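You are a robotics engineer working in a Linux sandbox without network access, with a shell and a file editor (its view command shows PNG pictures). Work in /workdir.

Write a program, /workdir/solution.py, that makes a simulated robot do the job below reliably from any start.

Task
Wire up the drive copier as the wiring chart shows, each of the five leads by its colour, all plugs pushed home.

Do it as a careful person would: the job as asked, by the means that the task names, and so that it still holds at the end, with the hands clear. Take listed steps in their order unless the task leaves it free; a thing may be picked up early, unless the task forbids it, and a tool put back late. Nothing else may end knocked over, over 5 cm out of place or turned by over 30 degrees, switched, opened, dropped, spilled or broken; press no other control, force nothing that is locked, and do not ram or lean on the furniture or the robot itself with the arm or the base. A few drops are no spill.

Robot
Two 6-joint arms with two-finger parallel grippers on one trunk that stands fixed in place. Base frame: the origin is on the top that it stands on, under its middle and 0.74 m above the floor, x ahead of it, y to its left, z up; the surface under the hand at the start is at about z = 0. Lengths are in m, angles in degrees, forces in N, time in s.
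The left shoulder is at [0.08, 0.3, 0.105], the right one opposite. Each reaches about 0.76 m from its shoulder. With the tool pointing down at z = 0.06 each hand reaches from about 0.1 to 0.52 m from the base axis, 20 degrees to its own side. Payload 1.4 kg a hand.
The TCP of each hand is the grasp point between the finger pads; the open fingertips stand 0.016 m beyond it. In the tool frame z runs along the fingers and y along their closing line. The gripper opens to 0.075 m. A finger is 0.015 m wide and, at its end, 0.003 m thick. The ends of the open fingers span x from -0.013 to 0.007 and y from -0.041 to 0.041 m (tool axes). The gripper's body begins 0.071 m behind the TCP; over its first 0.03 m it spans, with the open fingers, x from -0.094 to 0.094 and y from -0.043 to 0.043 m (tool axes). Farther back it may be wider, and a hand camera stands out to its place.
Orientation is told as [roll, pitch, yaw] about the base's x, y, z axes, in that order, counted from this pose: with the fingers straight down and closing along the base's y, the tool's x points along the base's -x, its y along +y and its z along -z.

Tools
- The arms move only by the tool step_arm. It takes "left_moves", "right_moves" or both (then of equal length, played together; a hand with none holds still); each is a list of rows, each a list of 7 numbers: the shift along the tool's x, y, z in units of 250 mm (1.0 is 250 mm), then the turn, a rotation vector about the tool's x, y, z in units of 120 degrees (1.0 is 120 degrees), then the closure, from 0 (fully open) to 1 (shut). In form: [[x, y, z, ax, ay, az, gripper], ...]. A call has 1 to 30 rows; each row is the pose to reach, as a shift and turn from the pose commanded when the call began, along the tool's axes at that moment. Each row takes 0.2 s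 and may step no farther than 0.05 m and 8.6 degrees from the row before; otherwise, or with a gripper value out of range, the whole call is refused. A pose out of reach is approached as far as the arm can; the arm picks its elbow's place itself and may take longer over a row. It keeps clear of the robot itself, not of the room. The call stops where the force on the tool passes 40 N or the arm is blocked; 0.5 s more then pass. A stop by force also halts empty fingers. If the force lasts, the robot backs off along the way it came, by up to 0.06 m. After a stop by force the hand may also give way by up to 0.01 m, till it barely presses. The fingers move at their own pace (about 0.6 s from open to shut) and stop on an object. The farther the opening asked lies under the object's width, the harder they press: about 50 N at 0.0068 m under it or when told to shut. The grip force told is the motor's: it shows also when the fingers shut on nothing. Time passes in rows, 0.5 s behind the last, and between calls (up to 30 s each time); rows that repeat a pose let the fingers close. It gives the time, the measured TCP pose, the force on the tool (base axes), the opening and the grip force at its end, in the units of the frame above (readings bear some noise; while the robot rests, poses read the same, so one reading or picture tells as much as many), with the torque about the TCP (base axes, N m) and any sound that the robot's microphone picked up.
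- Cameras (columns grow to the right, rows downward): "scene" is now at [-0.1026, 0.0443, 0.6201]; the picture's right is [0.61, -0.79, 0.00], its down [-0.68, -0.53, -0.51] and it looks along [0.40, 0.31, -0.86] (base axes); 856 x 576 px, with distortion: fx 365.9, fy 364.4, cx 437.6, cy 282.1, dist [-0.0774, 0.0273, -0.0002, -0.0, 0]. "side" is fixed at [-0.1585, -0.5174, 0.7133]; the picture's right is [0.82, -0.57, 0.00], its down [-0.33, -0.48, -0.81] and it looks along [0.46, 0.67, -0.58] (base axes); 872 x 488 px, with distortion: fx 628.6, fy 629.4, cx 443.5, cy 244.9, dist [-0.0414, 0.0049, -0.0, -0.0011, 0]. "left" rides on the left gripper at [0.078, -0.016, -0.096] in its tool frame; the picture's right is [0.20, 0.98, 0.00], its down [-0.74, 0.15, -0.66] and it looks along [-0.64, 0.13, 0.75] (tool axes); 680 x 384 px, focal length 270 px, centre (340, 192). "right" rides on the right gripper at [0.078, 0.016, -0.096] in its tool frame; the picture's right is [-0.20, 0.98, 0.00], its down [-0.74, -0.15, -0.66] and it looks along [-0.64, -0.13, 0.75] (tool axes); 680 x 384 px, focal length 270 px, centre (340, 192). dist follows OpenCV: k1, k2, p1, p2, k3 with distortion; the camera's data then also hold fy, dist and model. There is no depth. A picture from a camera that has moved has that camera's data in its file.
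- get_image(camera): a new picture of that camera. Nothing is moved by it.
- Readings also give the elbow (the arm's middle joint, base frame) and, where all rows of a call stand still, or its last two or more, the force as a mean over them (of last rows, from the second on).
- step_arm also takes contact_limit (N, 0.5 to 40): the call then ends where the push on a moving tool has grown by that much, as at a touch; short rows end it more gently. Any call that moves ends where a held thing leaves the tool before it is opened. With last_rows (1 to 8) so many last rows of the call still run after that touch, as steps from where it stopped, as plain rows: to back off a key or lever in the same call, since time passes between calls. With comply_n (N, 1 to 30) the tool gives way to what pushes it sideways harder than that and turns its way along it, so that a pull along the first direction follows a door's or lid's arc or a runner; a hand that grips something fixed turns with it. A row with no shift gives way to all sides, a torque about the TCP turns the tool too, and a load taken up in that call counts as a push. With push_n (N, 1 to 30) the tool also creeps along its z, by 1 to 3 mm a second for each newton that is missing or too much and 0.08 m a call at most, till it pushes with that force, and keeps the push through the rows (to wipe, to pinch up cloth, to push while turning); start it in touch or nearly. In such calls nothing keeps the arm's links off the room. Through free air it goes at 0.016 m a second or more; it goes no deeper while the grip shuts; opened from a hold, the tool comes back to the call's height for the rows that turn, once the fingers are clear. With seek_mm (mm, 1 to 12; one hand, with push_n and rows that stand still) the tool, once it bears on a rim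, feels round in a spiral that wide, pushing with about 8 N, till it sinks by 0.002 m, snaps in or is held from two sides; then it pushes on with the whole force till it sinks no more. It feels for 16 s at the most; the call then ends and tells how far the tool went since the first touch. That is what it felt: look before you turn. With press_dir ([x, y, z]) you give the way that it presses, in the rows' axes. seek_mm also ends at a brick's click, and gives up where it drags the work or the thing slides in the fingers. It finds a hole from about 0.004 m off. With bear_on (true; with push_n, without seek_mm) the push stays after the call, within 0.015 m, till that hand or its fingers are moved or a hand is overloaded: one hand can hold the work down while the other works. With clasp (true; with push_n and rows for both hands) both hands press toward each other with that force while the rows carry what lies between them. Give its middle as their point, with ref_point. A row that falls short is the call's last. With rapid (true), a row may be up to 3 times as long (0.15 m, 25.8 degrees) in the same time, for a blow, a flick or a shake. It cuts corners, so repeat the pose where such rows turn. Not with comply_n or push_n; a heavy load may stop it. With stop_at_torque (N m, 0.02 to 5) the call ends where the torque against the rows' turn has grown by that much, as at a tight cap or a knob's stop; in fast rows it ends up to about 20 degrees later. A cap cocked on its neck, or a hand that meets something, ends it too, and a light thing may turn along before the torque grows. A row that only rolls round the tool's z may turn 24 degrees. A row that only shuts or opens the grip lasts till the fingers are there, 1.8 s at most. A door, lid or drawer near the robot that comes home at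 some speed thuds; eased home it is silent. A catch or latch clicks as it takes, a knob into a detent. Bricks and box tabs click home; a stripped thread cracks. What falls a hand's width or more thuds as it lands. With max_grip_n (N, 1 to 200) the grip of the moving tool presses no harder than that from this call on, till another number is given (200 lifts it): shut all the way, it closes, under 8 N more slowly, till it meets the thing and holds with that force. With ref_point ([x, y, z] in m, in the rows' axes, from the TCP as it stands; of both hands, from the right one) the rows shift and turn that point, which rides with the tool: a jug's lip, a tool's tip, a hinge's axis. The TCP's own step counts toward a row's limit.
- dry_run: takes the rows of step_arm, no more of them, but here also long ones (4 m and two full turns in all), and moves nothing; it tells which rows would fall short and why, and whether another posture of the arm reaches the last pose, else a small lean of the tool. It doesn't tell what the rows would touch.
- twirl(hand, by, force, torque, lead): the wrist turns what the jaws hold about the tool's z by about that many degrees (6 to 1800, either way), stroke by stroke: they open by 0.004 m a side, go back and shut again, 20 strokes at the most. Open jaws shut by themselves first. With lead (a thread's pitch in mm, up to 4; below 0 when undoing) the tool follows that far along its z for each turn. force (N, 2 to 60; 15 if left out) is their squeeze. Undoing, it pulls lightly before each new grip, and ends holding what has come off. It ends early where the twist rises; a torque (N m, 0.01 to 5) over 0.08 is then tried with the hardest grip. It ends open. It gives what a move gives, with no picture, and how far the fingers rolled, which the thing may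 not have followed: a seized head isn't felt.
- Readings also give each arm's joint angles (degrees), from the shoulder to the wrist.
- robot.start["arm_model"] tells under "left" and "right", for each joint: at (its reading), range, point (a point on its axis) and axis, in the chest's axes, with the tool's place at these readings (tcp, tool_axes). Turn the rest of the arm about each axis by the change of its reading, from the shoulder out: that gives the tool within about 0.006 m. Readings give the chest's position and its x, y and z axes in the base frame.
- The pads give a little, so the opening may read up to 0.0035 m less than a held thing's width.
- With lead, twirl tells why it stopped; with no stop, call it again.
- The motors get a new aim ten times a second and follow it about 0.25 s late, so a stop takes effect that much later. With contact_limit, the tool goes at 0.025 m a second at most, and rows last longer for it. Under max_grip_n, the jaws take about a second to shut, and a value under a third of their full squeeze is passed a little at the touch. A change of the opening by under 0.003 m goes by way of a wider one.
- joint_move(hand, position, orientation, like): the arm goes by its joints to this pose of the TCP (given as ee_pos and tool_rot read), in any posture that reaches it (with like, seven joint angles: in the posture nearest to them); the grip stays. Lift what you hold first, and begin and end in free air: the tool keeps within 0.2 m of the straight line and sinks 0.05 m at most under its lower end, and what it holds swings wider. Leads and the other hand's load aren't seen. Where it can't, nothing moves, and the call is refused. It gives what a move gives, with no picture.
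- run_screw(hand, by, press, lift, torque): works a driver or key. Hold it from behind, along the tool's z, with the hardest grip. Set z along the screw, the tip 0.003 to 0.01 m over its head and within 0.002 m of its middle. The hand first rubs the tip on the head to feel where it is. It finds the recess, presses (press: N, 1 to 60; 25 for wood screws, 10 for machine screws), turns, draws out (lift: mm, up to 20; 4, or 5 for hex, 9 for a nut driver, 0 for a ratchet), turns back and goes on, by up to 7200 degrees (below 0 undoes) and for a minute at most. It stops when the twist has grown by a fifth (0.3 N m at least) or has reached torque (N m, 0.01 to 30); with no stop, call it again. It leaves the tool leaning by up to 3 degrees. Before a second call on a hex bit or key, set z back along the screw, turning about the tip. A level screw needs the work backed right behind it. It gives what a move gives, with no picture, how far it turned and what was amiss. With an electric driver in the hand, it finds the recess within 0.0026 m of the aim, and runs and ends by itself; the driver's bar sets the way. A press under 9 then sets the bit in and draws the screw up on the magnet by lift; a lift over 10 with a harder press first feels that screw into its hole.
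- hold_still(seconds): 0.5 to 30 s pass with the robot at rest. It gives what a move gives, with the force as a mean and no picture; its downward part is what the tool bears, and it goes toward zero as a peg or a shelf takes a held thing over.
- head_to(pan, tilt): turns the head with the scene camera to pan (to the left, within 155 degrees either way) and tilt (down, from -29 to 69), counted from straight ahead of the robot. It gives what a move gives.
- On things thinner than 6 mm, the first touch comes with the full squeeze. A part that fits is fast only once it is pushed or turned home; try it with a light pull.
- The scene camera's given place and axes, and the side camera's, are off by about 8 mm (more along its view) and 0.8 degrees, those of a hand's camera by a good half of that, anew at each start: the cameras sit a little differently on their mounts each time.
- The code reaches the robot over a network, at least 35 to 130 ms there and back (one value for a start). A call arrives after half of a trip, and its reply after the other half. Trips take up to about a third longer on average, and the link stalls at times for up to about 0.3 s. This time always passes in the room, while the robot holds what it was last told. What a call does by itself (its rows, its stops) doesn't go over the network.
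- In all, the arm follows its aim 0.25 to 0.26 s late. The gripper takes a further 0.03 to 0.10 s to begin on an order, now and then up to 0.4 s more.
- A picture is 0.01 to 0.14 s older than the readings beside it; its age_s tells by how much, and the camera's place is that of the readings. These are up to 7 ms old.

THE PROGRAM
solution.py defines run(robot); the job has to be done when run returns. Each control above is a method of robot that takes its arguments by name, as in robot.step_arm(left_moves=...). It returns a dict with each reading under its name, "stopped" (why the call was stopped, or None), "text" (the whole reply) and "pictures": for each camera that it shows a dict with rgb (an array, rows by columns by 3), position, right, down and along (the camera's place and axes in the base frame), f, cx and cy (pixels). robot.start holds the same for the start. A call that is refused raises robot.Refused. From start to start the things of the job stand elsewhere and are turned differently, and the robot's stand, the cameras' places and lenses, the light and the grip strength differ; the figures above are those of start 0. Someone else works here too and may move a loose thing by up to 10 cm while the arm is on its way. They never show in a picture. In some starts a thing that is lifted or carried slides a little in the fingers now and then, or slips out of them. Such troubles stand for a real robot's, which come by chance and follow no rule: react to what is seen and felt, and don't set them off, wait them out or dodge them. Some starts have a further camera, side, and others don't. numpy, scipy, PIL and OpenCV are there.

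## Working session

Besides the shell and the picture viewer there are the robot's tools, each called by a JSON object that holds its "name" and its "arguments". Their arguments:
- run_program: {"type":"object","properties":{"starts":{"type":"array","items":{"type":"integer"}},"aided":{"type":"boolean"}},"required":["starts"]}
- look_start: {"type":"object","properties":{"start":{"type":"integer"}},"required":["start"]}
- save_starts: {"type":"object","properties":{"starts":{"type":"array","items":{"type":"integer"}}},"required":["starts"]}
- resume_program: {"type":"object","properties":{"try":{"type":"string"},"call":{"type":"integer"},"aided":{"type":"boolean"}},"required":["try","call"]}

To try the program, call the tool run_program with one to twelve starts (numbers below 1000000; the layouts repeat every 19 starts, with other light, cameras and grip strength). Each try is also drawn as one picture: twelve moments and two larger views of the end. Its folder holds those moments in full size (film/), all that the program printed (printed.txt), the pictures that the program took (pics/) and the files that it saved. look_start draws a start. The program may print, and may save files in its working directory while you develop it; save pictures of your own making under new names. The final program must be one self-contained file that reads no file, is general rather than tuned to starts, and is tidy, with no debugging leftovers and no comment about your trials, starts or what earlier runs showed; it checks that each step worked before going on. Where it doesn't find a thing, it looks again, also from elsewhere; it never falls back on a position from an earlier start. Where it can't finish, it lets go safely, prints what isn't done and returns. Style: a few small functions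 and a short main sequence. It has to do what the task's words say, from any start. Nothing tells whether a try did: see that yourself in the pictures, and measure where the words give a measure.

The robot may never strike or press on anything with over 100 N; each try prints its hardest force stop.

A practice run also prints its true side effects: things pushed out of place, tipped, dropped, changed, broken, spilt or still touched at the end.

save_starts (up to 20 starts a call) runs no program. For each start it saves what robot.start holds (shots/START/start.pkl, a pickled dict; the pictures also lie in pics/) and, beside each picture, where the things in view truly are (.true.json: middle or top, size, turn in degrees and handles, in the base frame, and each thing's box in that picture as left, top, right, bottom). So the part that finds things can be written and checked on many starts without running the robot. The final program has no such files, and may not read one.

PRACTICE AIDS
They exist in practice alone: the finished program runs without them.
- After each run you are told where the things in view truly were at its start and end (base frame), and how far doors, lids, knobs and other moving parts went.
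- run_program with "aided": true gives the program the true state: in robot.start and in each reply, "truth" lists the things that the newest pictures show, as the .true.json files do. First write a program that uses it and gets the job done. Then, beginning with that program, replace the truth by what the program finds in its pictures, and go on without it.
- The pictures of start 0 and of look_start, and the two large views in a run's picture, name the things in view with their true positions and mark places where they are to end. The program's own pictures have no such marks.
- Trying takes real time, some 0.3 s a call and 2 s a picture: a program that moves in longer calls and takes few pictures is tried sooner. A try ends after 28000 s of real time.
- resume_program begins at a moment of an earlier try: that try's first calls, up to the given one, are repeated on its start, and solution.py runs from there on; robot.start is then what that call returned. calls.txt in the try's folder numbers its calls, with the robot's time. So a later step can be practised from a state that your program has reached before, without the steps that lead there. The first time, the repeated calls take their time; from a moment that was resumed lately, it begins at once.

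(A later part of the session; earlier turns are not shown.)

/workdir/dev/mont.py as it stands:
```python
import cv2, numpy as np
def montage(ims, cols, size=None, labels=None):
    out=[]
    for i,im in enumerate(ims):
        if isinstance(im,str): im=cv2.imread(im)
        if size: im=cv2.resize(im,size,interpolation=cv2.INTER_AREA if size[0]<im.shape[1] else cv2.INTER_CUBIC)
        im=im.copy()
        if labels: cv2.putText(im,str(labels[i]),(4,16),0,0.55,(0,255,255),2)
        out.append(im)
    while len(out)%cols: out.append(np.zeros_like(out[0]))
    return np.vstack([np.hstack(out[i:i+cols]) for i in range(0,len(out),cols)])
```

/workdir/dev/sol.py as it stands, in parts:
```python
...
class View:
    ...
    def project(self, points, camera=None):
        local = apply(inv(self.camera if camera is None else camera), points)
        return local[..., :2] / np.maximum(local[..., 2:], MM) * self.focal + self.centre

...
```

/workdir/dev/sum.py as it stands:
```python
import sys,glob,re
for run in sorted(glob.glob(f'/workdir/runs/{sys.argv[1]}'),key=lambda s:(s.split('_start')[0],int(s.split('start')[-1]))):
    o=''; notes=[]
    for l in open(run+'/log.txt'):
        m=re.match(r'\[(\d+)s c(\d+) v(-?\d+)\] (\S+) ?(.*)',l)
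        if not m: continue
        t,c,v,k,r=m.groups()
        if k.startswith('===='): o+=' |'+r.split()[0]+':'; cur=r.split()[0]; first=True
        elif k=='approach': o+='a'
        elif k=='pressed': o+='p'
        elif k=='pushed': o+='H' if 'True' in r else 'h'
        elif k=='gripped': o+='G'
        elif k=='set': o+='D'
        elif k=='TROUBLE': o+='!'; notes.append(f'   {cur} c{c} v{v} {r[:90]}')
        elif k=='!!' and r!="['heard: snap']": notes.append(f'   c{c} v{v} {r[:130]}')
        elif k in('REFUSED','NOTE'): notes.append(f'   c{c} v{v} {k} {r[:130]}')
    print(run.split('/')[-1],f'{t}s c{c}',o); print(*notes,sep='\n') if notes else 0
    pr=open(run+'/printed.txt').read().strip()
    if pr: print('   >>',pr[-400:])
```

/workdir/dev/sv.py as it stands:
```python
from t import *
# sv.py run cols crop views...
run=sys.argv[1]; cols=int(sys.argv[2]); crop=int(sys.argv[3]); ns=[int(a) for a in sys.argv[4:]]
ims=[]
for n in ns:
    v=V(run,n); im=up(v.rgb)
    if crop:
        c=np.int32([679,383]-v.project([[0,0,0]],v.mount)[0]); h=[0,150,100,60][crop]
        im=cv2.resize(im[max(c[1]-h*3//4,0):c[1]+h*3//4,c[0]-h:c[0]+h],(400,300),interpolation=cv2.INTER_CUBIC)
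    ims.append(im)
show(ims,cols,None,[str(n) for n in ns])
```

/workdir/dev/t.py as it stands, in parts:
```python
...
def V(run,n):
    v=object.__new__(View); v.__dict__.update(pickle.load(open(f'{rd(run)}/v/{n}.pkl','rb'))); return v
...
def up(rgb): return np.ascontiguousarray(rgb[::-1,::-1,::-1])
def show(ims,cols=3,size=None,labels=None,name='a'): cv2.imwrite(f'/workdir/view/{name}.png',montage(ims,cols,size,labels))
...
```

{"name": "run_program", "arguments": {"starts": [0,5,8,11,14,17], "aided": true}}

```text
start 0: the program crashed; ended at 386 s after 297 calls; force stops 0; side effects: none; picture: runs/017_start0/film.png
truly, at the start (base frame, m): yellow network lead middle [0.327, 0.345, 0.003]; yellow network plug middle [0.312, 0.542, 0.007], turned 5.0 degrees; yellow network plug middle [0.343, 0.147, 0.007], turned -175.0 degrees; red power lead middle [0.332, 0.455, 0.003]; red power plug middle [0.317, 0.652, 0.006], turned 4.0 degrees; red power plug middle [0.345, 0.258, 0.006], turned -176.0 degrees; green data lead middle [0.246, 0.27, 0.003]; green data plug middle [0.282, 0.463, 0.005], turned -18.0 degrees; green data plug middle [0.239, 0.074, 0.005], turned 180.0 degrees; black power lead middle [0.213, 0.428, 0.004]; black power plug middle [0.235, 0.624, 0.006], turned -3.0 degrees; black power plug middle [0.176, 0.235, 0.006], turned 168.0 degrees; blue data lead middle [0.188, 0.318, 0.003]; blue data plug middle [0.179, 0.515, 0.005], turned 2.0 degrees; blue data plug middle [0.196, 0.121, 0.005], turned -178.0 degrees; knurled board screw middle [0.336, -0.272, 0.02], turned -90.0 degrees
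truly, at the end (base frame, m): yellow network lead middle [0.287, 0.253, 0.012]; yellow network plug middle [0.388, 0.321, 0.026], turned -90.0 degrees; yellow network plug middle [0.388, 0.171, 0.026], turned -90.0 degrees; red power lead middle [0.295, 0.423, 0.016]; red power plug middle [0.385, 0.489, 0.026], turned -89.0 degrees; red power plug middle [0.385, 0.435, 0.026], turned -90.0 degrees; green data lead middle [0.281, 0.31, 0.013]; green data plug middle [0.385, 0.359, 0.026], turned -90.0 degrees; green data plug middle [0.385, 0.252, 0.026], turned -90.0 degrees; black power lead middle [0.26, 0.454, 0.008]; black power plug middle [0.385, 0.581, 0.025], turned -90.0 degrees; black power plug middle [0.178, 0.277, 0.006], turned 159.0 degrees; blue data lead middle [0.189, 0.318, 0.003]; blue data plug middle [0.179, 0.515, 0.005], turned 2.0 degrees; blue data plug middle [0.196, 0.121, 0.005], turned -178.0 degrees; knurled board screw middle [0.336, -0.272, 0.02], turned -90.0 degrees
Traceback (most recent call last):
  File "solution.py", line 921, in run
    plug_in(arm, sockets, index, take(arm, sockets, colour, find_plug(arm, sockets, colour, places[index])))
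                                                            ~~~~~~~~~^^^^^^^^^^^^^^^^^^^^^^^^^^^^^^^^^^^^^
  File "solution.py", line 709, in find_plug
    raise Trouble(f"no loose {colour} plug is in sight")
<run_path>.Trouble: no loose black plug is in sight

During handling of the above exception, another exception occurred:

Traceback (most recent call last):
  File "solution.py", line 932, in run
    _run(D.Proxy(robot))
    ~~~~^^^^^^^^^^^^^^^^
  File "solution.py", line 925, in run
    release(arm, colour)
    ~~~~~~~^^^^^^^^^^^^^
  File "solution.py", line 758, in release
    arm.move(raised(arm.hand, 0.03), stride=12)
    ~~~~~~~~^^^^^^^^^^^^^^^^^^^^^^^^^^^^^^^^^^^
  File "solution.py", line 258, in move
    raise Trouble("out of reach")
<run_path>.Trouble: out of reach

start 5: the program ran to its end; ended at 531 s after 429 calls; force stops 0; side effects: none; picture: runs/017_start5/film.png
truly, at the start (base frame, m): yellow network lead middle [0.339, 0.355, 0.004]; yellow network plug middle [0.327, 0.551, 0.007], turned -6.0 degrees; yellow network plug middle [0.362, 0.159, 0.007], turned -177.0 degrees; red power lead middle [0.327, 0.431, 0.003]; red power plug middle [0.363, 0.613, 0.006], turned 15.0 degrees; red power plug middle [0.301, 0.247, 0.006], turned -172.0 degrees; green data lead middle [0.246, 0.325, 0.003]; green data plug middle [0.253, 0.521, 0.005], turned -2.0 degrees; green data plug middle [0.24, 0.127, 0.005], turned 178.0 degrees; black power lead middle [0.211, 0.445, 0.003]; black power plug middle [0.203, 0.642, 0.006], turned 2.0 degrees; black power plug middle [0.219, 0.248, 0.006], turned -178.0 degrees; blue data lead middle [0.143, 0.357, 0.003]; blue data plug middle [0.1, 0.55, 0.005], turned 12.0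 degrees; blue data plug middle [0.184, 0.165, 0.005], turned -168.0 degrees; knurled board screw middle [0.336, -0.272, 0.02], turned -90.0 degrees
truly, at the end (base frame, m): yellow network lead middle [0.302, 0.283, 0.014]; yellow network plug middle [0.388, 0.321, 0.026], turned -90.0 degrees; yellow network plug middle [0.388, 0.171, 0.026], turned -92.0 degrees; red power lead middle [0.298, 0.419, 0.013]; red power plug middle [0.385, 0.489, 0.026], turned -90.0 degrees; red power plug middle [0.385, 0.435, 0.026], turned -89.0 degrees; green data lead middle [0.281, 0.307, 0.013]; green data plug middle [0.385, 0.359, 0.025], turned -90.0 degrees; green data plug middle [0.385, 0.252, 0.026], turned -90.0 degrees; black power lead middle [0.281, 0.562, 0.011]; black power plug middle [0.385, 0.581, 0.025], turned -90.0 degrees; black power plug middle [0.385, 0.525, 0.025], turned -90.0 degrees; blue data lead middle [0.294, 0.506, 0.016]; blue data plug middle [0.385, 0.619, 0.026], turned -89.0 degrees; blue data plug middle [0.385, 0.397, 0.026], turned -90.0 degrees; knurled board screw middle [0.336, -0.272, 0.02], turned -90.0 degrees

start 8: the program crashed; ended at 266 s after 191 calls; force stops 0; side effects: none; picture: runs/017_start8/film.png
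truly, at the start (base frame, m): yellow network lead middle [0.328, 0.301, 0.003]; yellow network plug middle [0.313, 0.498, 0.007], turned 4.0 degrees; yellow network plug middle [0.343, 0.103, 0.007], turned -176.0 degrees; red power lead middle [0.346, 0.43, 0.003]; red power plug middle [0.333, 0.627, 0.006], turned 3.0 degrees; red power plug middle [0.357, 0.233, 0.006], turned -177.0 degrees; green data lead middle [0.24, 0.268, 0.003]; green data plug middle [0.24, 0.465, 0.005], turned -1.0 degrees; green data plug middle [0.243, 0.071, 0.005], turned -179.0 degrees; black power lead middle [0.189, 0.45, 0.004]; black power plug middle [0.169, 0.646, 0.006], turned 5.0 degrees; black power plug middle [0.204, 0.254, 0.006], turned -179.0 degrees; blue data lead middle [0.216, 0.449, 0.003]; blue data plug middle [0.271, 0.638, 0.005], turned -18.0 degrees; blue data plug middle [0.158, 0.261, 0.005], turned 164.0 degrees; knurled board screw middle [0.336, -0.272, 0.02], turned -90.0 degrees
truly, at the end (base frame, m): yellow network lead middle [0.288, 0.256, 0.012]; yellow network plug middle [0.388, 0.321, 0.026], turned -90.0 degrees; yellow network plug middle [0.388, 0.171, 0.026], turned -90.0 degrees; red power lead middle [0.318, 0.405, 0.015]; red power plug middle [0.385, 0.488, 0.026], turned -88.0 degrees; red power plug middle [0.385, 0.435, 0.026], turned -90.0 degrees; green data lead middle [0.235, 0.268, 0.003]; green data plug middle [0.24, 0.465, 0.005], turned -1.0 degrees; green data plug middle [0.243, 0.072, 0.005], turned -178.0 degrees; black power lead middle [0.194, 0.45, 0.004]; black power plug middle [0.169, 0.646, 0.006], turned 7.0 degrees; black power plug middle [0.203, 0.254, 0.006], turned -180.0 degrees; blue data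 lead middle [0.267, 0.406, 0.013]; blue data plug middle [0.379, 0.399, 0.023], turned -96.0 degrees; blue data plug middle [0.354, 0.393, 0.029], turned -75.0 degrees; knurled board screw middle [0.336, -0.272, 0.02], turned -90.0 degrees
Traceback (most recent call last):
  File "solution.py", line 921, in run
    plug_in(arm, sockets, index, take(arm, sockets, colour, find_plug(arm, sockets, colour, places[index])))
                                                            ~~~~~~~~~^^^^^^^^^^^^^^^^^^^^^^^^^^^^^^^^^^^^^
  File "solution.py", line 709, in find_plug
    raise Trouble(f"no loose {colour} plug is in sight")
<run_path>.Trouble: no loose blue plug is in sight

During handling of the above exception, another exception occurred:

Traceback (most recent call last):
  File "solution.py", line 932, in run
    _run(D.Proxy(robot))
    ~~~~^^^^^^^^^^^^^^^^
  File "solution.py", line 925, in run
    release(arm, colour)
    ~~~~~~~^^^^^^^^^^^^^
  File "solution.py", line 758, in release
    arm.move(raised(arm.hand, 0.03), stride=12)
    ~~~~~~~~^^^^^^^^^^^^^^^^^^^^^^^^^^^^^^^^^^^
  File "solution.py", line 258, in move
    raise Trouble("out of reach")
<run_path>.Trouble: out of reach

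start 11: the program ran to its end; ended at 658 s after 530 calls; force stops 0; side effects: none; picture: runs/017_start11/film.png
truly, at the start (base frame, m): yellow network lead middle [0.361, 0.342, 0.003]; yellow network plug middle [0.364, 0.54, 0.007], turned -1.0 degrees; yellow network plug middle [0.358, 0.144, 0.007], turned 179.0 degrees; red power lead middle [0.293, 0.43, 0.003]; red power plug middle [0.302, 0.627, 0.006], turned -3.0 degrees; red power plug middle [0.282, 0.233, 0.006], turned 177.0 degrees; green data lead middle [0.229, 0.275, 0.003]; green data plug middle [0.27, 0.467, 0.005], turned -11.0 degrees; green data plug middle [0.195, 0.082, 0.005], turned 175.0 degrees; black power lead middle [0.223, 0.414, 0.003]; black power plug middle [0.226, 0.612, 0.006], turned -1.0 degrees; black power plug middle [0.226, 0.217, 0.006], turned -175.0 degrees; blue data lead middle [0.15, 0.328, 0.003]; blue data plug middle [0.177, 0.523, 0.005], turned -8.0 degrees; blue data plug middle [0.121, 0.133, 0.005], turned 172.0 degrees; knurled board screw middle [0.336, -0.272, 0.02], turned -90.0 degrees
truly, at the end (base frame, m): yellow network lead middle [0.301, 0.279, 0.015]; yellow network plug middle [0.388, 0.321, 0.026], turned -90.0 degrees; yellow network plug middle [0.388, 0.171, 0.026], turned -90.0 degrees; red power lead middle [0.299, 0.415, 0.02]; red power plug middle [0.382, 0.489, 0.026], turned -91.0 degrees; red power plug middle [0.385, 0.435, 0.026], turned -90.0 degrees; green data lead middle [0.281, 0.308, 0.013]; green data plug middle [0.385, 0.359, 0.026], turned -90.0 degrees; green data plug middle [0.385, 0.252, 0.026], turned -90.0 degrees; black power lead middle [0.28, 0.557, 0.012]; black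 power plug middle [0.385, 0.581, 0.026], turned -90.0 degrees; black power plug middle [0.385, 0.525, 0.026], turned -90.0 degrees; blue data lead middle [0.282, 0.501, 0.022]; blue data plug middle [0.363, 0.618, 0.006], turned -80.0 degrees; blue data plug middle [0.385, 0.397, 0.026], turned -90.0 degrees; knurled board screw middle [0.336, -0.272, 0.02], turned -90.0 degrees

start 14: the program ran to its end; ended at 648 s after 443 calls; force stops 0; side effects: none; picture: runs/017_start14/film.png
truly, at the start (base frame, m): yellow network lead middle [0.347, 0.344, 0.003]; yellow network plug middle [0.363, 0.541, 0.007], turned 2.0 degrees; yellow network plug middle [0.332, 0.147, 0.007], turned -178.0 degrees; red power lead middle [0.337, 0.421, 0.003]; red power plug middle [0.325, 0.617, 0.006], turned 6.0 degrees; red power plug middle [0.362, 0.229, 0.006], turned -160.0 degrees; green data lead middle [0.243, 0.315, 0.003]; green data plug middle [0.24, 0.512, 0.005], turned 1.0 degrees; green data plug middle [0.246, 0.118, 0.005], turned 178.0 degrees; black power lead middle [0.252, 0.439, 0.004]; black power plug middle [0.271, 0.635, 0.006], turned -4.0 degrees; black power plug middle [0.212, 0.247, 0.006], turned 162.0 degrees; blue data lead middle [0.149, 0.346, 0.003]; blue data plug middle [0.18, 0.54, 0.005], turned -9.0 degrees; blue data plug middle [0.116, 0.152, 0.005], turned 171.0 degrees; knurled board screw middle [0.336, -0.272, 0.02], turned -90.0 degrees
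truly, at the end (base frame, m): yellow network lead middle [0.297, 0.273, 0.011]; yellow network plug middle [0.388, 0.321, 0.026], turned -90.0 degrees; yellow network plug middle [0.388, 0.171, 0.026], turned -90.0 degrees; red power lead middle [0.281, 0.455, 0.013]; red power plug middle [0.385, 0.489, 0.026], turned -90.0 degrees; red power plug middle [0.385, 0.435, 0.026], turned -90.0 degrees; green data lead middle [0.282, 0.313, 0.014]; green data plug middle [0.385, 0.359, 0.026], turned -91.0 degrees; green data plug middle [0.385, 0.252, 0.026], turned -90.0 degrees; black power lead middle [0.272, 0.447, 0.007]; black power plug middle [0.385, 0.581, 0.025], turned -90.0 degrees; black power plug middle [0.19, 0.27, 0.006], turned 148.0 degrees; blue data lead middle [0.276, 0.391, 0.01]; blue data plug middle [0.379, 0.397, 0.026], turned -90.0 degrees; blue data plug middle [0.376, 0.39, 0.006], turned -66.0 degrees; knurled board screw middle [0.336, -0.272, 0.02], turned -90.0 degrees

start 17: the program crashed; ended at 269 s after 191 calls; force stops 0; side effects: none; picture: runs/017_start17/film.png
truly, at the start (base frame, m): yellow network lead middle [0.348, 0.416, 0.003]; yellow network plug middle [0.345, 0.614, 0.007], turned 1.0 degrees; yellow network plug middle [0.35, 0.218, 0.007], turned -179.0 degrees; red power lead middle [0.333, 0.323, 0.003]; red power plug middle [0.315, 0.519, 0.006], turned 9.0 degrees; red power plug middle [0.333, 0.126, 0.006], turned 179.0 degrees; green data lead middle [0.233, 0.366, 0.003]; green data plug middle [0.243, 0.562, 0.005], turned -3.0 degrees; green data plug middle [0.224, 0.169, 0.005], turned 176.0 degrees; black power lead middle [0.193, 0.435, 0.003]; black power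 plug middle [0.17, 0.631, 0.006], turned 7.0 degrees; black power plug middle [0.217, 0.24, 0.006], turned -173.0 degrees; blue data lead middle [0.168, 0.27, 0.003]; blue data plug middle [0.211, 0.462, 0.005], turned -15.0 degrees; blue data plug middle [0.134, 0.076, 0.005], turned 170.0 degrees; knurled board screw middle [0.336, -0.272, 0.02], turned -90.0 degrees
truly, at the end (base frame, m): yellow network lead middle [0.291, 0.267, 0.013]; yellow network plug middle [0.388, 0.321, 0.026], turned -90.0 degrees; yellow network plug middle [0.388, 0.171, 0.026], turned -91.0 degrees; red power lead middle [0.282, 0.45, 0.014]; red power plug middle [0.385, 0.489, 0.026], turned -90.0 degrees; red power plug middle [0.385, 0.435, 0.026], turned -90.0 degrees; green data lead middle [0.226, 0.367, 0.003]; green data plug middle [0.243, 0.562, 0.005], turned -5.0 degrees; green data plug middle [0.224, 0.171, 0.005], turned 177.0 degrees; black power lead middle [0.282, 0.542, 0.015]; black power plug middle [0.385, 0.581, 0.026], turned -90.0 degrees; black power plug middle [0.385, 0.525, 0.026], turned -90.0 degrees; blue data lead middle [0.188, 0.307, 0.004]; blue data plug middle [0.239, 0.497, 0.013], turned -19.0 degrees; blue data plug middle [0.143, 0.115, 0.005], turned 168.0 degrees; knurled board screw middle [0.336, -0.272, 0.02], turned -90.0 degrees
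Traceback (most recent call last):
  File "solution.py", line 921, in run
    plug_in(arm, sockets, index, take(arm, sockets, colour, find_plug(arm, sockets, colour, places[index])))
                                                            ~~~~~~~~~^^^^^^^^^^^^^^^^^^^^^^^^^^^^^^^^^^^^^
  File "solution.py", line 709, in find_plug
    raise Trouble(f"no loose {colour} plug is in sight")
<run_path>.Trouble: no loose black plug is in sight

During handling of the above exception, another exception occurred:

Traceback (most recent call last):
  File "solution.py", line 932, in run
    _run(D.Proxy(robot))
    ~~~~^^^^^^^^^^^^^^^^
  File "solution.py", line 925, in run
    release(arm, colour)
    ~~~~~~~^^^^^^^^^^^^^
  File "solution.py", line 758, in release
    arm.move(raised(arm.hand, 0.03), stride=12)
    ~~~~~~~~^^^^^^^^^^^^^^^^^^^^^^^^^^^^^^^^^^^
  File "solution.py", line 258, in move
    raise Trouble("out of reach")
<run_path>.Trouble: out of reach
```

```bash
cd /workdir; python3 dev/sum.py '017*'
```

```text
017_start0 385s c296  |3:GapH |4:GaaapH |7:GapH |9:GapH |6:Gapapapapapapapapaapapapaap!GaapH |8:GapapapapH |1:GapaaapapH |2:!
   6 c190 v61 the plug does not find its socket
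   2 c296 v92 no loose black plug is in sight
   >> ine 932, in run
    _run(D.Proxy(robot))
    ~~~~^^^^^^^^^^^^^^^^
  File "solution.py", line 925, in run
    release(arm, colour)
    ~~~~~~~^^^^^^^^^^^^^
  File "solution.py", line 758, in release
    arm.move(raised(arm.hand, 0.03), stride=12)
    ~~~~~~~~^^^^^^^^^^^^^^^^^^^^^^^^^^^^^^^^^^^
  File "solution.py", line 258, in move
    raise Trouble("out of reach")
<run_path>.Trouble: out of reach
017_start5 531s c429  |7:GaapH |9:GapH |3:Gapapapapapapapapapaapapapap!GapH |4:GapH |1:GaapapH |2:GapH |6:GapH |8:GapH |5:GDGapapapapapapapapapapapH |0:Gaphhh!GaapH
   3 c147 v49 the plug does not find its socket
   0 c383 v113 the plug does not go home
017_start8 265s c190  |3:GapH |4:GaapH |7:GaapH |9:GapH |5:Ga!G!!
   5 c152 v50 the plug has slipped
   5 c172 v55 the plug has slipped
   5 c190 v63 no loose blue plug is in sight
   >> ine 932, in run
    _run(D.Proxy(robot))
    ~~~~^^^^^^^^^^^^^^^^
  File "solution.py", line 925, in run
    release(arm, colour)
    ~~~~~~~^^^^^^^^^^^^^
  File "solution.py", line 758, in release
    arm.move(raised(arm.hand, 0.03), stride=12)
    ~~~~~~~~^^^^^^^^^^^^^^^^^^^^^^^^^^^^^^^^^^^
  File "solution.py", line 258, in move
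    raise Trouble("out of reach")
<run_path>.Trouble: out of reach
017_start11 658s c530  |7:GapH |9:GapH |3:GapH |4:GaapH |1:GapH |2:GapH |6:Gaaaaaaaaaaaaa!GaaapapapapH |8:GaapapH |5:GapH |0:Gapaapapaapaaaaaapapap!GDGaapaapaapaaapapapaaap!Gaapapapaapapapaaapaapap!
   6 c209 v62 the plug has slipped
   0 c362 v101 the plug does not find its socket
   0 c441 v119 the plug does not find its socket
   0 c506 v137 the plug does not find its socket
017_start14 647s c443  |7:GaapH |9:GapH |3:GapH |4:GapapH |6:GapapapH |8:GapH |1:Gap!!! |2:!!! |5:GDGaapa!Gapa!! |0:!!!
   1 c193 v58 the plug has slipped
   1 c211 v66 no loose black plug is in sight
   1 c229 v74 no loose black plug is in sight
   2 c247 v82 no loose black plug is in sight
   2 c265 v90 no loose black plug is in sight
   2 c283 v98 no loose black plug is in sight
   5 c321 v106 the plug has slipped
   5 c347 v114 the plug has slipped
   5 c365 v122 no loose blue plug is in sight
   0 c383 v130 no loose blue plug is in sight
   0 c401 v138 no loose blue plug is in sight
   0 c419 v146 no loose blue plug is in sight
017_start17 268s c190  |7:GaapH |9:GapH |3:GaapH |4:GaapapH |1:GapH |2:Gap!!
   2 c172 v52 the plug has slipped
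   2 c190 v60 no loose black plug is in sight
   >> ine 932, in run
    _run(D.Proxy(robot))
    ~~~~^^^^^^^^^^^^^^^^
  File "solution.py", line 925, in run
    release(arm, colour)
    ~~~~~~~^^^^^^^^^^^^^
  File "solution.py", line 758, in release
    arm.move(raised(arm.hand, 0.03), stride=12)
    ~~~~~~~~^^^^^^^^^^^^^^^^^^^^^^^^^^^^^^^^^^^
  File "solution.py", line 258, in move
    raise Trouble("out of reach")
<run_path>.Trouble: out of reach
```

```bash
cd /workdir && cat > dev/lg.sh <<'E'
#!/bin/bash
# lg.sh run c0 c1 [exclude]
awk -v a=$2 -v b=$3 '{c=substr($2,2)+0; if(c>=a&&c<=b)print}' /workdir/runs/$1/log.txt | grep -v -E "${4:-locate|STATE}" | sed -E 's/^\[[0-9]+s /[/; s/ +/ /g' | cut -c1-170
E
chmod +x dev/lg.sh; dev/lg.sh 017_start0 122 152; echo; dev/lg.sh 017_start5 80 106; echo;  dev/lg.sh 017_start11 170 209
```

```text
[c123 v41] spot green [(2.43, 284.0, 464.0, 72)]
[c124 v41] grasp 0 0 0
[c126 v42] spot green [(2.36, 283.0, 464.0, 71)]
[c127 v42] grasp 0 0 0
[c128 v42] at [ 0.06 -1.08 -0.3 -0.15 0.17 -0.23] (282,463,5|-18,90,h10) (239,74,5|180,90,h10)
[c130 v42] gripped -1.0
[c132 v43] held [-0.37 -0.29 1.18 -1.01 1.04 0.41] 0.7779 (362,362,26|-89,91,h10) (239,70,5|178,90,h10)
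[c133 v43] approach [0.21 0.39 0.43] [ 0. -0.2 -0.22]
[c135 v44] held [-2.14 -0.1 1.62 2.63 -0.01 -0.08] 0.712 (379,359,25|-90,92,h12) (239,71,5|-180,90,h10)
[c135 v44] pressed [ 4. -0.44 1.96] seen [ 0.02 0.04 0.88 3.25 -1.44 -0.19]
[c137 v44] approach [0.29 0.15 0.59] [ 0. -0.27 -0.51]
[c139 v45] held [-1.83 -0.11 1.4 1.99 0.65 -0.13] 0.7094 (379,359,25|-90,92,h11) (239,71,5|-179,90,h10)
[c139 v45] pressed [ 4.19 -0.43 2.1 ] seen [ 0.35 0.09 0.55 2.78 -0.8 -0.21]
[c141 v46] held [-1.82 -0.06 1.74 1.32 2.33 0.03] 0.8107 (364,359,24|-90,91,h11) (239,71,5|-179,90,h10)
[c142 v46] approach [-0.82 -0.09 -0.34] [ 0. -0.23 -0.34]
[c144 v47] held [-2.45 -0.17 1.63 1.36 1.39 -0.22] 0.7213 (380,359,25|-90,93,h12) (239,71,5|-178,90,h10)
[c144 v47] pressed [ 3.55 -0.08 1.46] seen [ 0.79 -0.08 0.23 1. -0.69 -0.16]
[c146 v47] approach [-0.96 0.09 -0.2 ] [ 0. -0.27 -0.24]
[c148 v48] held [-2.57 -0.19 1.73 1.25 1.08 -0.25] 0.7023 (380,359,25|-90,93,h12) (239,71,5|-178,90,h10)
[c148 v48] pressed [ 3.42 -0.87 1.28] seen [ 0.6 -0.02 0.34 0.69 -0.77 -0.18]
[c150 v49] held [-2.14 -0.11 1.21 0.03 -2.07 0.16] 0.8138 (366,360,26|-90,93,h12) (239,71,5|-178,90,h10)
[c151 v49] approach [-1.9 0.04 -0.77] [ 0. -0.29 0.15]

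[c80 v29] grasp 0 0 -20
[c83 v29] at [-1.04 -0.1 -0.55 -0.11 0.23 -0.2 ] (363,614,6|12,90,h12) (299,241,6|-170,90,h12)
[c85 v29] gripped -1.2
[c87 v30] held [ 2.23 0.26 2.16 -0.56 0.11 0.41] 0.8105 (366,491,26|-89,92,h14) (299,211,6|-159,90,h12)
[c88 v30] approach [-2.36 0.68 0.78] [ 0. -0.34 -0.39]
[c90 v31] held [ 2.83 0.13 1.94 -1.48 -0.09 0.52] 0.7666 (380,489,25|-90,93,h14) (299,211,6|-159,90,h12)
[c90 v31] pressed [ 3.03 -1.32 2.9 ] seen [ 1.21 0.06 0.54 -1. -1.1 0.21]
[c92 v31] approach [-3.22 0.13 -1.56] [ 0. -0.41 0.39]
[c94 v32] held [ 2.54 0.22 1.95 -2.12 0.21 0.43] 0.7862 (380,489,25|-89,92,h14) (299,211,6|-158,90,h12)
[c94 v32] pressed [ 2.37 -1.48 2.88] seen [ 0.49 0.11 0.47 -1.55 -0.67 0.47]
[c96 v33] held [ 1.91 0.23 2.35 -0.91 -0.1 0.03] 0.8099 (367,487,23|-90,92,h14) (299,211,6|-158,90,h12)
[c97 v33] approach [-1.74 -0.9 0.64] [0. 0.05 0.07]
[c99 v34] held [ 2.34 0.23 1.97 -1.2 0.25 0.43] 0.7829 (380,489,25|-90,92,h14) (299,211,6|-157,90,h12)
[c99 v34] pressed [ 2.43 -3.26 1.99] seen [ 0.17 0.17 0.6 -0.73 -0.54 0.43]
[c101 v34] approach [-1.88 -0.8 0.53] [ 0. 0.45 -0.2 ]
[c103 v35] held [ 2.26 0.22 2.02 -1.19 0.25 0.41] 0.7893 (380,489,25|-90,92,h14) (299,211,6|-157,90,h12)
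[c103 v35] pressed [ 3.13 -3.14 2.55] seen [ 0.51 0.2 0.56 -0.91 -0.54 0.29]
[c105 v36] held [ 3.45 0.17 1.81 -0.74 -0.45 0.62] 0.8352 (369,490,23|-89,92,h13) (299,211,6|-157,90,h12)
[c106 v36] approach [-1.19 -0.49 0.31] [ 0. 0.69 -0.35]

[c170 v54] grasp 0 0 0
[c172 v54] at [ 0.92 0.49 -0.15 0.31 -0.3 -0.03] (270,467,5|-10,90,h10) (195,81,5|173,90,h10)
[c174 v54] gripped -1.2
[c176 v55] held [ 0.49 -0. 0.33 -2.05 -0.62 0.06] 0.6389 (359,372,25|-87,89,h11) (194,69,5|172,90,h10)
[c177 v55] approach [-3.59 12.29 -2.51] [ 0. -2. 1.26]
[c179 v55] approach [-4.4 10.8 -0.43] [ 0. -4. 1.47]
[c181 v56] held [ 0.52 0.02 0.53 2.31 -1.94 -0.15] 0.5418 (360,368,25|-88,89,h12) (194,71,5|170,90,h10)
[c182 v56] approach [-4.23 9.25 -0.84] [ 0. -6. 1.89]
[c184 v56] approach [-4.09 10.18 -0.06] [ 0. -8. 1.92]
[c186 v57] held [ 0.78 -0.03 0.94 2.89 0.52 -0.18] 0.5351 (362,365,27|-87,88,h12) (194,71,5|170,90,h10)
[c187 v57] approach [-4.12 8.48 -0.64] [ 0. -10. 2.24]
[c189 v57] approach [-3.13 7.52 0.54] [ 0. -12. 1.97]
[c191 v58] held [ 0.83 0.19 1.08 2.74 -0.06 0.18] 0.5269 (361,364,25|-87,90,h11) (194,71,5|170,90,h10)
[c192 v58] approach [-4.65 7.53 0.67] [ 0. -14. 1.64]
[c194 v58] approach [-3.95 6.63 0.34] [ 0. -16. 1.47]
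[c196 v59] held [0.92 0.27 0.93 3.01 0.19 0.19] 0.5101 (362,361,27|-87,90,h11) (194,71,5|170,90,h10)
[c197 v59] approach [-3.85 3.36 -0.46] [ 0. -17.68 1.7 ]
[c199 v59] approach [-2.79 2.97 0.84] [ 0. -19.16 1.28]
[c201 v60] held [ 0.76 0.04 0.59 -2.09 1.3 -0.02] 0.6134 (362,359,27|-87,90,h11) (194,71,5|171,90,h10)
[c202 v60] approach [-4.57 2.5 0.37] [ 0. -20.41 1.09]
[c204 v60] approach [-4.5 2.03 -0.39] [ 0. -21.43 1.29]
[c206 v61] held [ 0.83 -0.01 1.08 -1.31 1.2 -0.25] 0.6095 (361,357,26|-87,90,h11) (194,71,5|171,90,h10)
[c207 v61] approach [-5.11 0.24 0.22] [ 0. -21.55 1.18]
[c209 v62] held [ 0.31 -0.06 0.65 -0.1 0.75 0. ] 0.4816 (376,362,28|-89,91,h11) (194,71,5|171,90,h10)
[c209 v62] TROUBLE the plug has slipped
```

```bash
cd /workdir && for r in runs/016* runs/017*; do echo $r; grep -E "=====|pushed .. True" $r/log.txt | sed -E 's/.*=== ([0-9]) ([a-z]{3}).*/\1\2/; s/.*True \[ *([-0-9.]+).*seen \[ *([-0-9.]+) +([-0-9.]+) +([-0-9.]+).*/r\1 s(\2,\3,\4)/' | tr '\n' ' '; echo; done; awk '$1>=175 && $1<=190' runs/017_start11/replies.txt | cut -c1-200; cd dev;  python3 sv.py '017_start11' 2 0 54 55 58 62
```

```text
runs/016_start2
7yel r11.63 s(11.48,0.27,0.09) 9yel r12.38 s(12.17,-0.02,0.02) 4red r9.26 s(8.71,-0.18,0.25) 3red r8.45 s(8.4,0.04,-0.2) 8gre r9.75 s(8.72,-0.14,0.16) 6gre r6.38 s(7.41,0.05,0.21) 2bla r7.7 s(9.33,-0.02,-0.33) 1bla 5blu r10. s(8.05,0.19,0.11) 0blu r9.2 s(8.41,-0.44,0.24) 
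runs/017_start0
3red r8.46 s(9.89,0.11,-0.23) 4red r8.87 s(8.45,0.07,0.19) 7yel r12.17 s(11.23,0.12,-0.02) 9yel r11.01 s(11.09,0.12,0.1) 6gre r6.51 s(5.34,0.4,0.79) 8gre r9.27 s(9.83,0.1,-0.34) 1bla r11.57 s(13.18,-0.18,-1.23) 2bla 
runs/017_start11
7yel r11.59 s(11.4,-0.21,0.23) 9yel r12.27 s(12.09,0.26,-0.07) 3red r8.94 s(10.3,0.26,-0.24) 4red r9.72 s(8.35,0.14,0.39) 1bla r11.81 s(11.87,-0.2,-0.99) 2bla r9.97 s(9.7,0.06,-0.07) 6gre r8.41 s(7.74,-0.03,0.5) 8gre r9.16 s(8.57,-0.04,-0.18) 5blu r8.17 s(7.47,-0.11,0.45) 0blu 
runs/017_start14
7yel r11.8 s(10.55,0.11,0.33) 9yel r12.46 s(11.26,-0.05,0.24) 3red r8.62 s(9.18,-0.07,-0.11) 4red r9.2 s(7.4,-0.13,0.39) 6gre r7.56 s(7.5,-0.29,0.26) 8gre r9.95 s(8.38,-0.02,0.3) 1bla 2bla 5blu 0blu 
runs/017_start17
7yel r11.95 s(11.69,-0.09,0.06) 9yel r9.79 s(9.22,-0.27,0.32) 3red r8.73 s(9.45,-0.16,-0.13) 4red r7.65 s(7.54,-0.02,0.26) 1bla r9.19 s(12.5,0.23,-3.14) 2bla 
runs/017_start5
7yel r13.27 s(10.93,-0.14,0.17) 9yel r10.12 s(10.48,0.05,0.09) 3red r8.47 s(8.67,-0.21,0.05) 4red r10.07 s(8.6,-0.01,0.33) 1bla r12.33 s(12.59,-0.01,-1.29) 2bla r10.25 s(12.44,0.08,-3.25) 6gre r11.43 s(10.81,0.43,-0.29) 8gre r8.45 s(8.77,0.15,-0.22) 5blu r8.32 s(8.23,0.13,0.82) 0blu r9.95 s(10.33,-0.15,-0.01) 
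runs/017_start8
3red r9.19 s(9.06,0.21,-0.1) 4red r7.39 s(7.78,0.35,0.52) 7yel r11.43 s(10.73,-0.04,0.52) 9yel r13.69 s(11.49,-0.1,0.5) 5blu 
175 238.3 step_arm {'left_moves': 17} [0.3498, 0.372, 0.0464] [2.9, -38.2, -1.0] [-0.7, 2.4, 1.2] 0.0158 59.8 [-16.3, -14.7, 0.0, 141.3, 15.8, 82.2, -13.7] []
177 240.2 step_arm {'left_moves': 6} [0.3644, 0.3705, 0.045] [4.1, -37.5, -1.8] [-2.3, 2.4, -0.9] 0.0158 60.2 [-14.3, -10.9, 0.0, 138.6, 15.0, 84.2, -12.8] []
178 241.2 step_arm {'left_moves': 2} [0.3517, 0.3689, 0.0466] [4.2, -37.7, -2.1] [1.1, 1.2, -0.8] 0.0158 59.3 [-14.7, -14.3, 0.0, 140.8, 16.0, 83.9, -13.3] []
179 242.9 step_arm {'left_moves': 6} [0.3635, 0.3686, 0.0469] [4.7, -37.8, -2.1] [-4.1, 3.4, -1.7] 0.0158 60.3 [-13.6, -11.7, 0.0, 138.9, 15.1, 85.1, -12.4] []
180 243.9 step_arm {'left_moves': 2} [0.3505, 0.3681, 0.047] [4.2, -37.9, -1.8] [0.4, 0.4, -1.6] 0.0158 59.8 [-14.6, -14.9, 0.0, 141.2, 15.9, 84.1, -12.9] []
182 245.8 step_arm {'left_moves': 6} [0.364, 0.3679, 0.0466] [1.8, -37.0, 0.0] [-2.8, 2.6, -0.9] 0.0158 60.5 [-14.7, -10.6, 0.0, 137.5, 16.7, 83.0, -11.7] []
183 246.8 step_arm {'left_moves': 2} [0.3524, 0.3674, 0.0476] [1.8, -37.4, -0.4] [0.8, 2.7, 0.2] 0.0158 59.9 [-15.5, -13.7, 0.0, 139.8, 17.2, 82.2, -12.7] []
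184 248.6 step_arm {'left_moves': 6} [0.3643, 0.3669, 0.0471] [2.4, -37.2, -0.5] [-3.0, 2.4, -0.4] 0.0158 60.5 [-14.3, -10.9, 0.0, 137.7, 16.4, 83.5, -11.8] []
185 249.5 step_arm {'left_moves': 2} [0.3533, 0.3645, 0.0488] [2.3, -37.2, -0.4] [0.9, 3.5, -0.4] 0.0158 60.4 [-14.3, -13.8, 0.0, 139.6, 17.5, 83.4, -11.8] []
187 251.3 step_arm {'left_moves': 5} [0.3634, 0.3654, 0.0469] [2.3, -38.1, 0.0] [-3.0, 3.3, -0.6] 0.0158 59.5 [-14.0, -11.8, 0.0, 138.9, 15.2, 83.7, -11.1] []
188 252.2 step_arm {'left_moves': 2} [0.3513, 0.3649, 0.0472] [1.9, -38.3, 0.0] [1.0, 2.6, 0.4] 0.0158 60.3 [-14.9, -14.9, 0.0, 141.2, 16.0, 82.7, -11.8] []
189 254.0 step_arm {'left_moves': 6} [0.3644, 0.3644, 0.0481] [2.7, -38.2, -0.2] [-4.2, 3.8, -1.6] 0.0158 60.0 [-13.5, -11.9, 0.0, 138.8, 15.2, 84.2, -10.8] []
190 255.0 step_arm {'left_moves': 2} [0.3515, 0.3639, 0.0475] [1.8, -38.5, 0.6] [1.4, 4.1, 0.5] 0.0158 59.7 [-14.6, -15.0, 0.0, 141.3, 15.7, 83.1, -11.0] []
```

View /workdir/view/a.png

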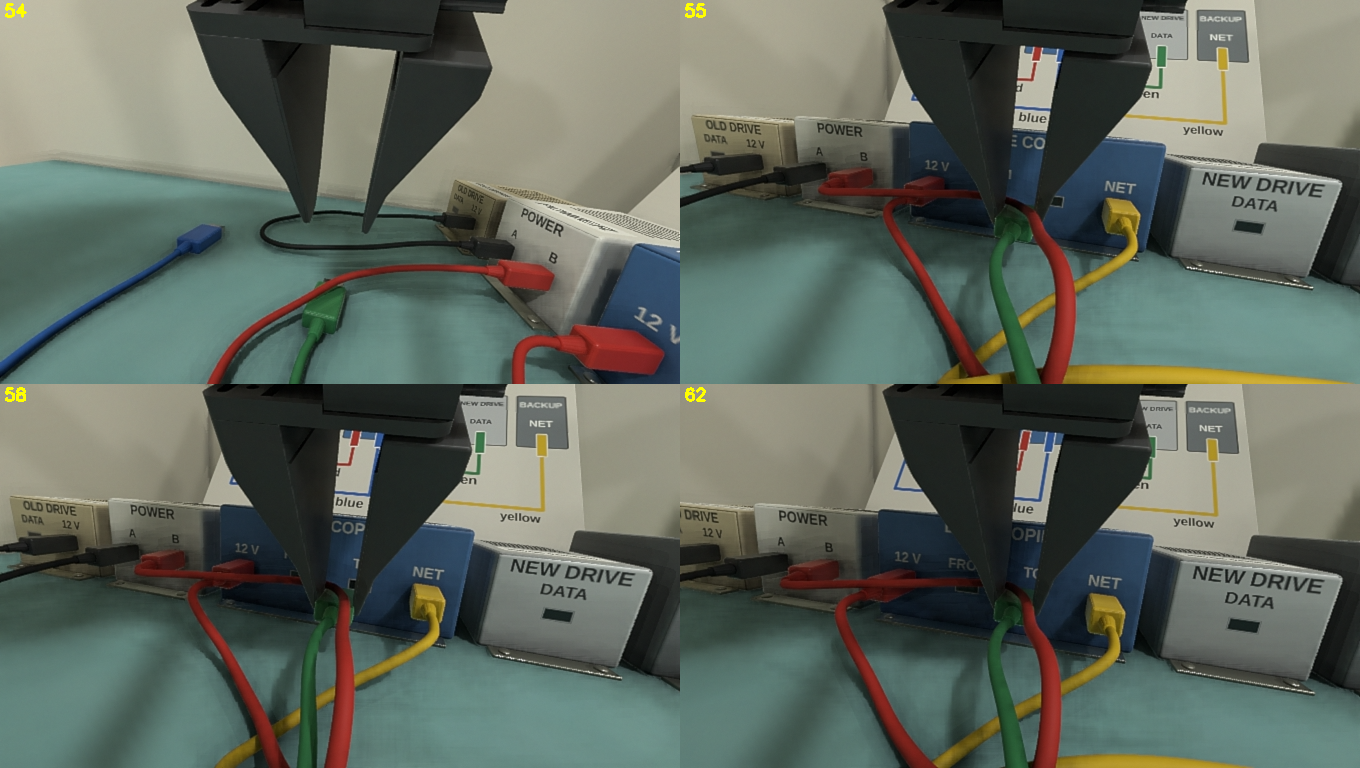

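```bash
cd /workdir && (dev/lg.sh 017_start8 140 172; echo; dev/lg.sh 017_start14 184 193;echo; dev/lg.sh 017_start14 310 347; echo; dev/lg.sh 017_start17 164 172) | grep -v -E "grasp|spot" ; cat > dev/mv.py <<'E'
from t import *
# mv.py cols half run:view ...
cols=int(sys.argv[1]); h=int(sys.argv[2]); ims=[]
for a in sys.argv[3:]:
    run,n=a.split(':'); v=V(run.replace('_','_start'),int(n)); im=up(v.rgb)
    if h:
        c=np.int32([679,383]-v.project([[0,0,0]],v.mount)[0])
        im=cv2.resize(im[max(c[1]-h*3//4,0):c[1]+h*3//4,c[0]-h:c[0]+h],(320,240),interpolation=cv2.INTER_CUBIC); im=np.uint8((im/255.)**.7*255)
    elif cols>2: im=cv2.resize(im,(453,256),interpolation=cv2.INTER_AREA)
    ims.append(im)
show(ims,cols,None,sys.argv[3:])
E
cd dev; python3 mv.py 4 60 017_8:49 017_8:50 017_8:55 017_14:56 017_14:57 017_14:58 017_14:104 017_14:106 017_14:112 017_14:114 017_17:51 017_17:52
```

```text
[c145 v48] at [-0.06 -0.64 0.33 -0.19 -0.03 -0.08] (271,638,5|-18,90,h10) (158,261,5|164,90,h10)
[c147 v48] gripped -1.2
[c149 v49] held [-2.26 0.2 1.07 -3.54 -2.5 0.17] 0.5219 (361,398,28|-90,91,h12) (148,223,5|154,90,h10)
[c150 v49] approach [ 0.11 -0.05 -0.54] [0. 0.02 0.27]
[c152 v50] held [-2.54 0.04 1.54 2.05 -0.08 -0.04] 0.4326 (379,397,26|-90,90,h11) (148,223,5|157,90,h10)
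[c152 v50] TROUBLE the plug has slipped
[c168 v54] at [ 0.27 0.7 0.7 0.16 -0.17 -0.08] (379,398,26|-91,90,h11) (148,223,5|157,90,h10)
[c170 v54] gripped -1.2
[c172 v55] held [-2.85 0.35 2.08 -0.9 -0.47 -0.17] 0.4055 (379,399,22|-95,101,h19) (361,397,31|-91,92,h13)
[c172 v55] TROUBLE the plug has slipped

[c184 v55] at [-0.62 0.43 0.19 -0.06 0.12 -0.1 ] (271,634,6|-3,90,h12) (179,259,6|140,90,h12)
[c186 v55] gripped -1.3
[c188 v56] held [-0.05 0.01 0.92 2.42 -0.81 0.14] 0.5486 (360,582,28|-89,92,h13) (185,264,6|145,89,h13)
[c189 v56] approach [0.65 1.38 0.53] [ 0. -0.69 -0.26]
[c191 v57] held [ 1.46 0.04 0.23 1.36 -1.68 -0.27] 0.538 (379,581,25|-90,93,h14) (189,268,6|148,89,h12)
[c191 v57] pressed [ 6.72 -1.84 1.11] seen [ 6.08 -0.4 -1.01 -0.4 -2.72 -0.82]
[c192 v57] !! ['heard: snap']
[c193 v58] held [ 0.6 -0.1 0.75 0.76 0.3 -0.4 ] 0.4813 (385,581,25|-90,93,h14) (190,269,6|148,89,h12)
[c193 v58] TROUBLE the plug has slipped

[c311 v103] held [-1.69 -0.01 1.58 1.2 -2.49 -0.06] 0.6878 (177,544,5|-41,90,h10) (363,394,24|-91,89,h11)
[c312 v103] approach [-1.28 -1.53 -3.07] [0. 0.77 1.54]
[c314 v103] approach [-1.34 -0.07 -0.74] [0. 0.8 1.91]
[c316 v104] held [-1.81 -0.18 1.42 1.57 0.01 -0.09] 0.6563 (177,544,5|-41,90,h10) (376,397,23|-90,88,h11)
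[c316 v104] pressed [ 1. -0.55 0.92] seen [-1.36 -0.44 -2. 1.14 0.99 0.08]
[c318 v105] held [ 0.04 -0.26 2.22 -0.17 -3.91 0.18] 0.6825 (177,544,5|-41,90,h10) (364,396,23|-90,89,h11)
[c319 v105] approach [-0.45 -0.87 0.6 ] [0. 1.24 1.61]
[c321 v106] held [-1.97 -0.12 1.62 -0.14 -1. -0. ] 0.4963 (177,544,5|-41,90,h10) (379,397,26|-90,89,h11)
[c321 v106] TROUBLE the plug has slipped
[c336 v111] at [-0.1 -0.42 0.09 0.19 0.27 0.15] (177,544,5|-41,90,h10) (379,395,26|-85,90,h10)
[c338 v111] gripped -1.0
[c340 v112] held [-0.8 0.06 2.22 2.38 -1.21 -0.24] 0.5617 (363,398,27|-89,91,h11) (379,393,18|-80,111,h28)
[c341 v112] approach [-11.9 -0.21 -1.1 ] [0. 0.1 0.55]
[c343 v113] held [-1. 0.06 3.19 3.07 -4.82 0.01] 0.5141 (376,399,31|-89,90,h11) (380,392,16|-77,117,h31)
[c343 v113] pressed [2.86 1.24 7.44] seen [ 0.22 1.97 9.09 1.82 -5.52 0.33]
[c345 v113] approach [ 0.8 0.25 -0.87] [ 0. -0.02 0.99]
[c347 v114] held [-1.78 -0.03 1.76 1.24 0.74 0.01] 0.49 (379,397,26|-89,90,h10) (376,390,6|-66,94,h14)
[c347 v114] TROUBLE the plug has slipped

[c165 v49] gripped -1.3
[c167 v50] held [-2. 0.21 -0.14 -3.28 -4.16 0.44] 0.7395 (385,581,26|-90,91,h13) (359,526,27|-90,91,h13)
[c168 v50] approach [ 0.38 -0.08 -0.29] [0. 0.04 0.14]
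[c170 v51] held [-0.88 0.07 0.67 0.5 0.57 0.34] 0.577 (385,581,26|-90,91,h13) (379,525,26|-90,89,h13)
[c170 v51] pressed [5.11 1.21 1.56] seen [ 5.03 0.28 -0.61 2.34 1.69 0.15]
[c171 v51] !! ['heard: snap']
[c172 v52] held [ 0.13 0.1 -0.75 0.07 1.65 -0.24] 0.4927 (385,581,26|-90,91,h13) (385,525,26|-90,89,h13)
[c172 v52] TROUBLE the plug has slipped
```

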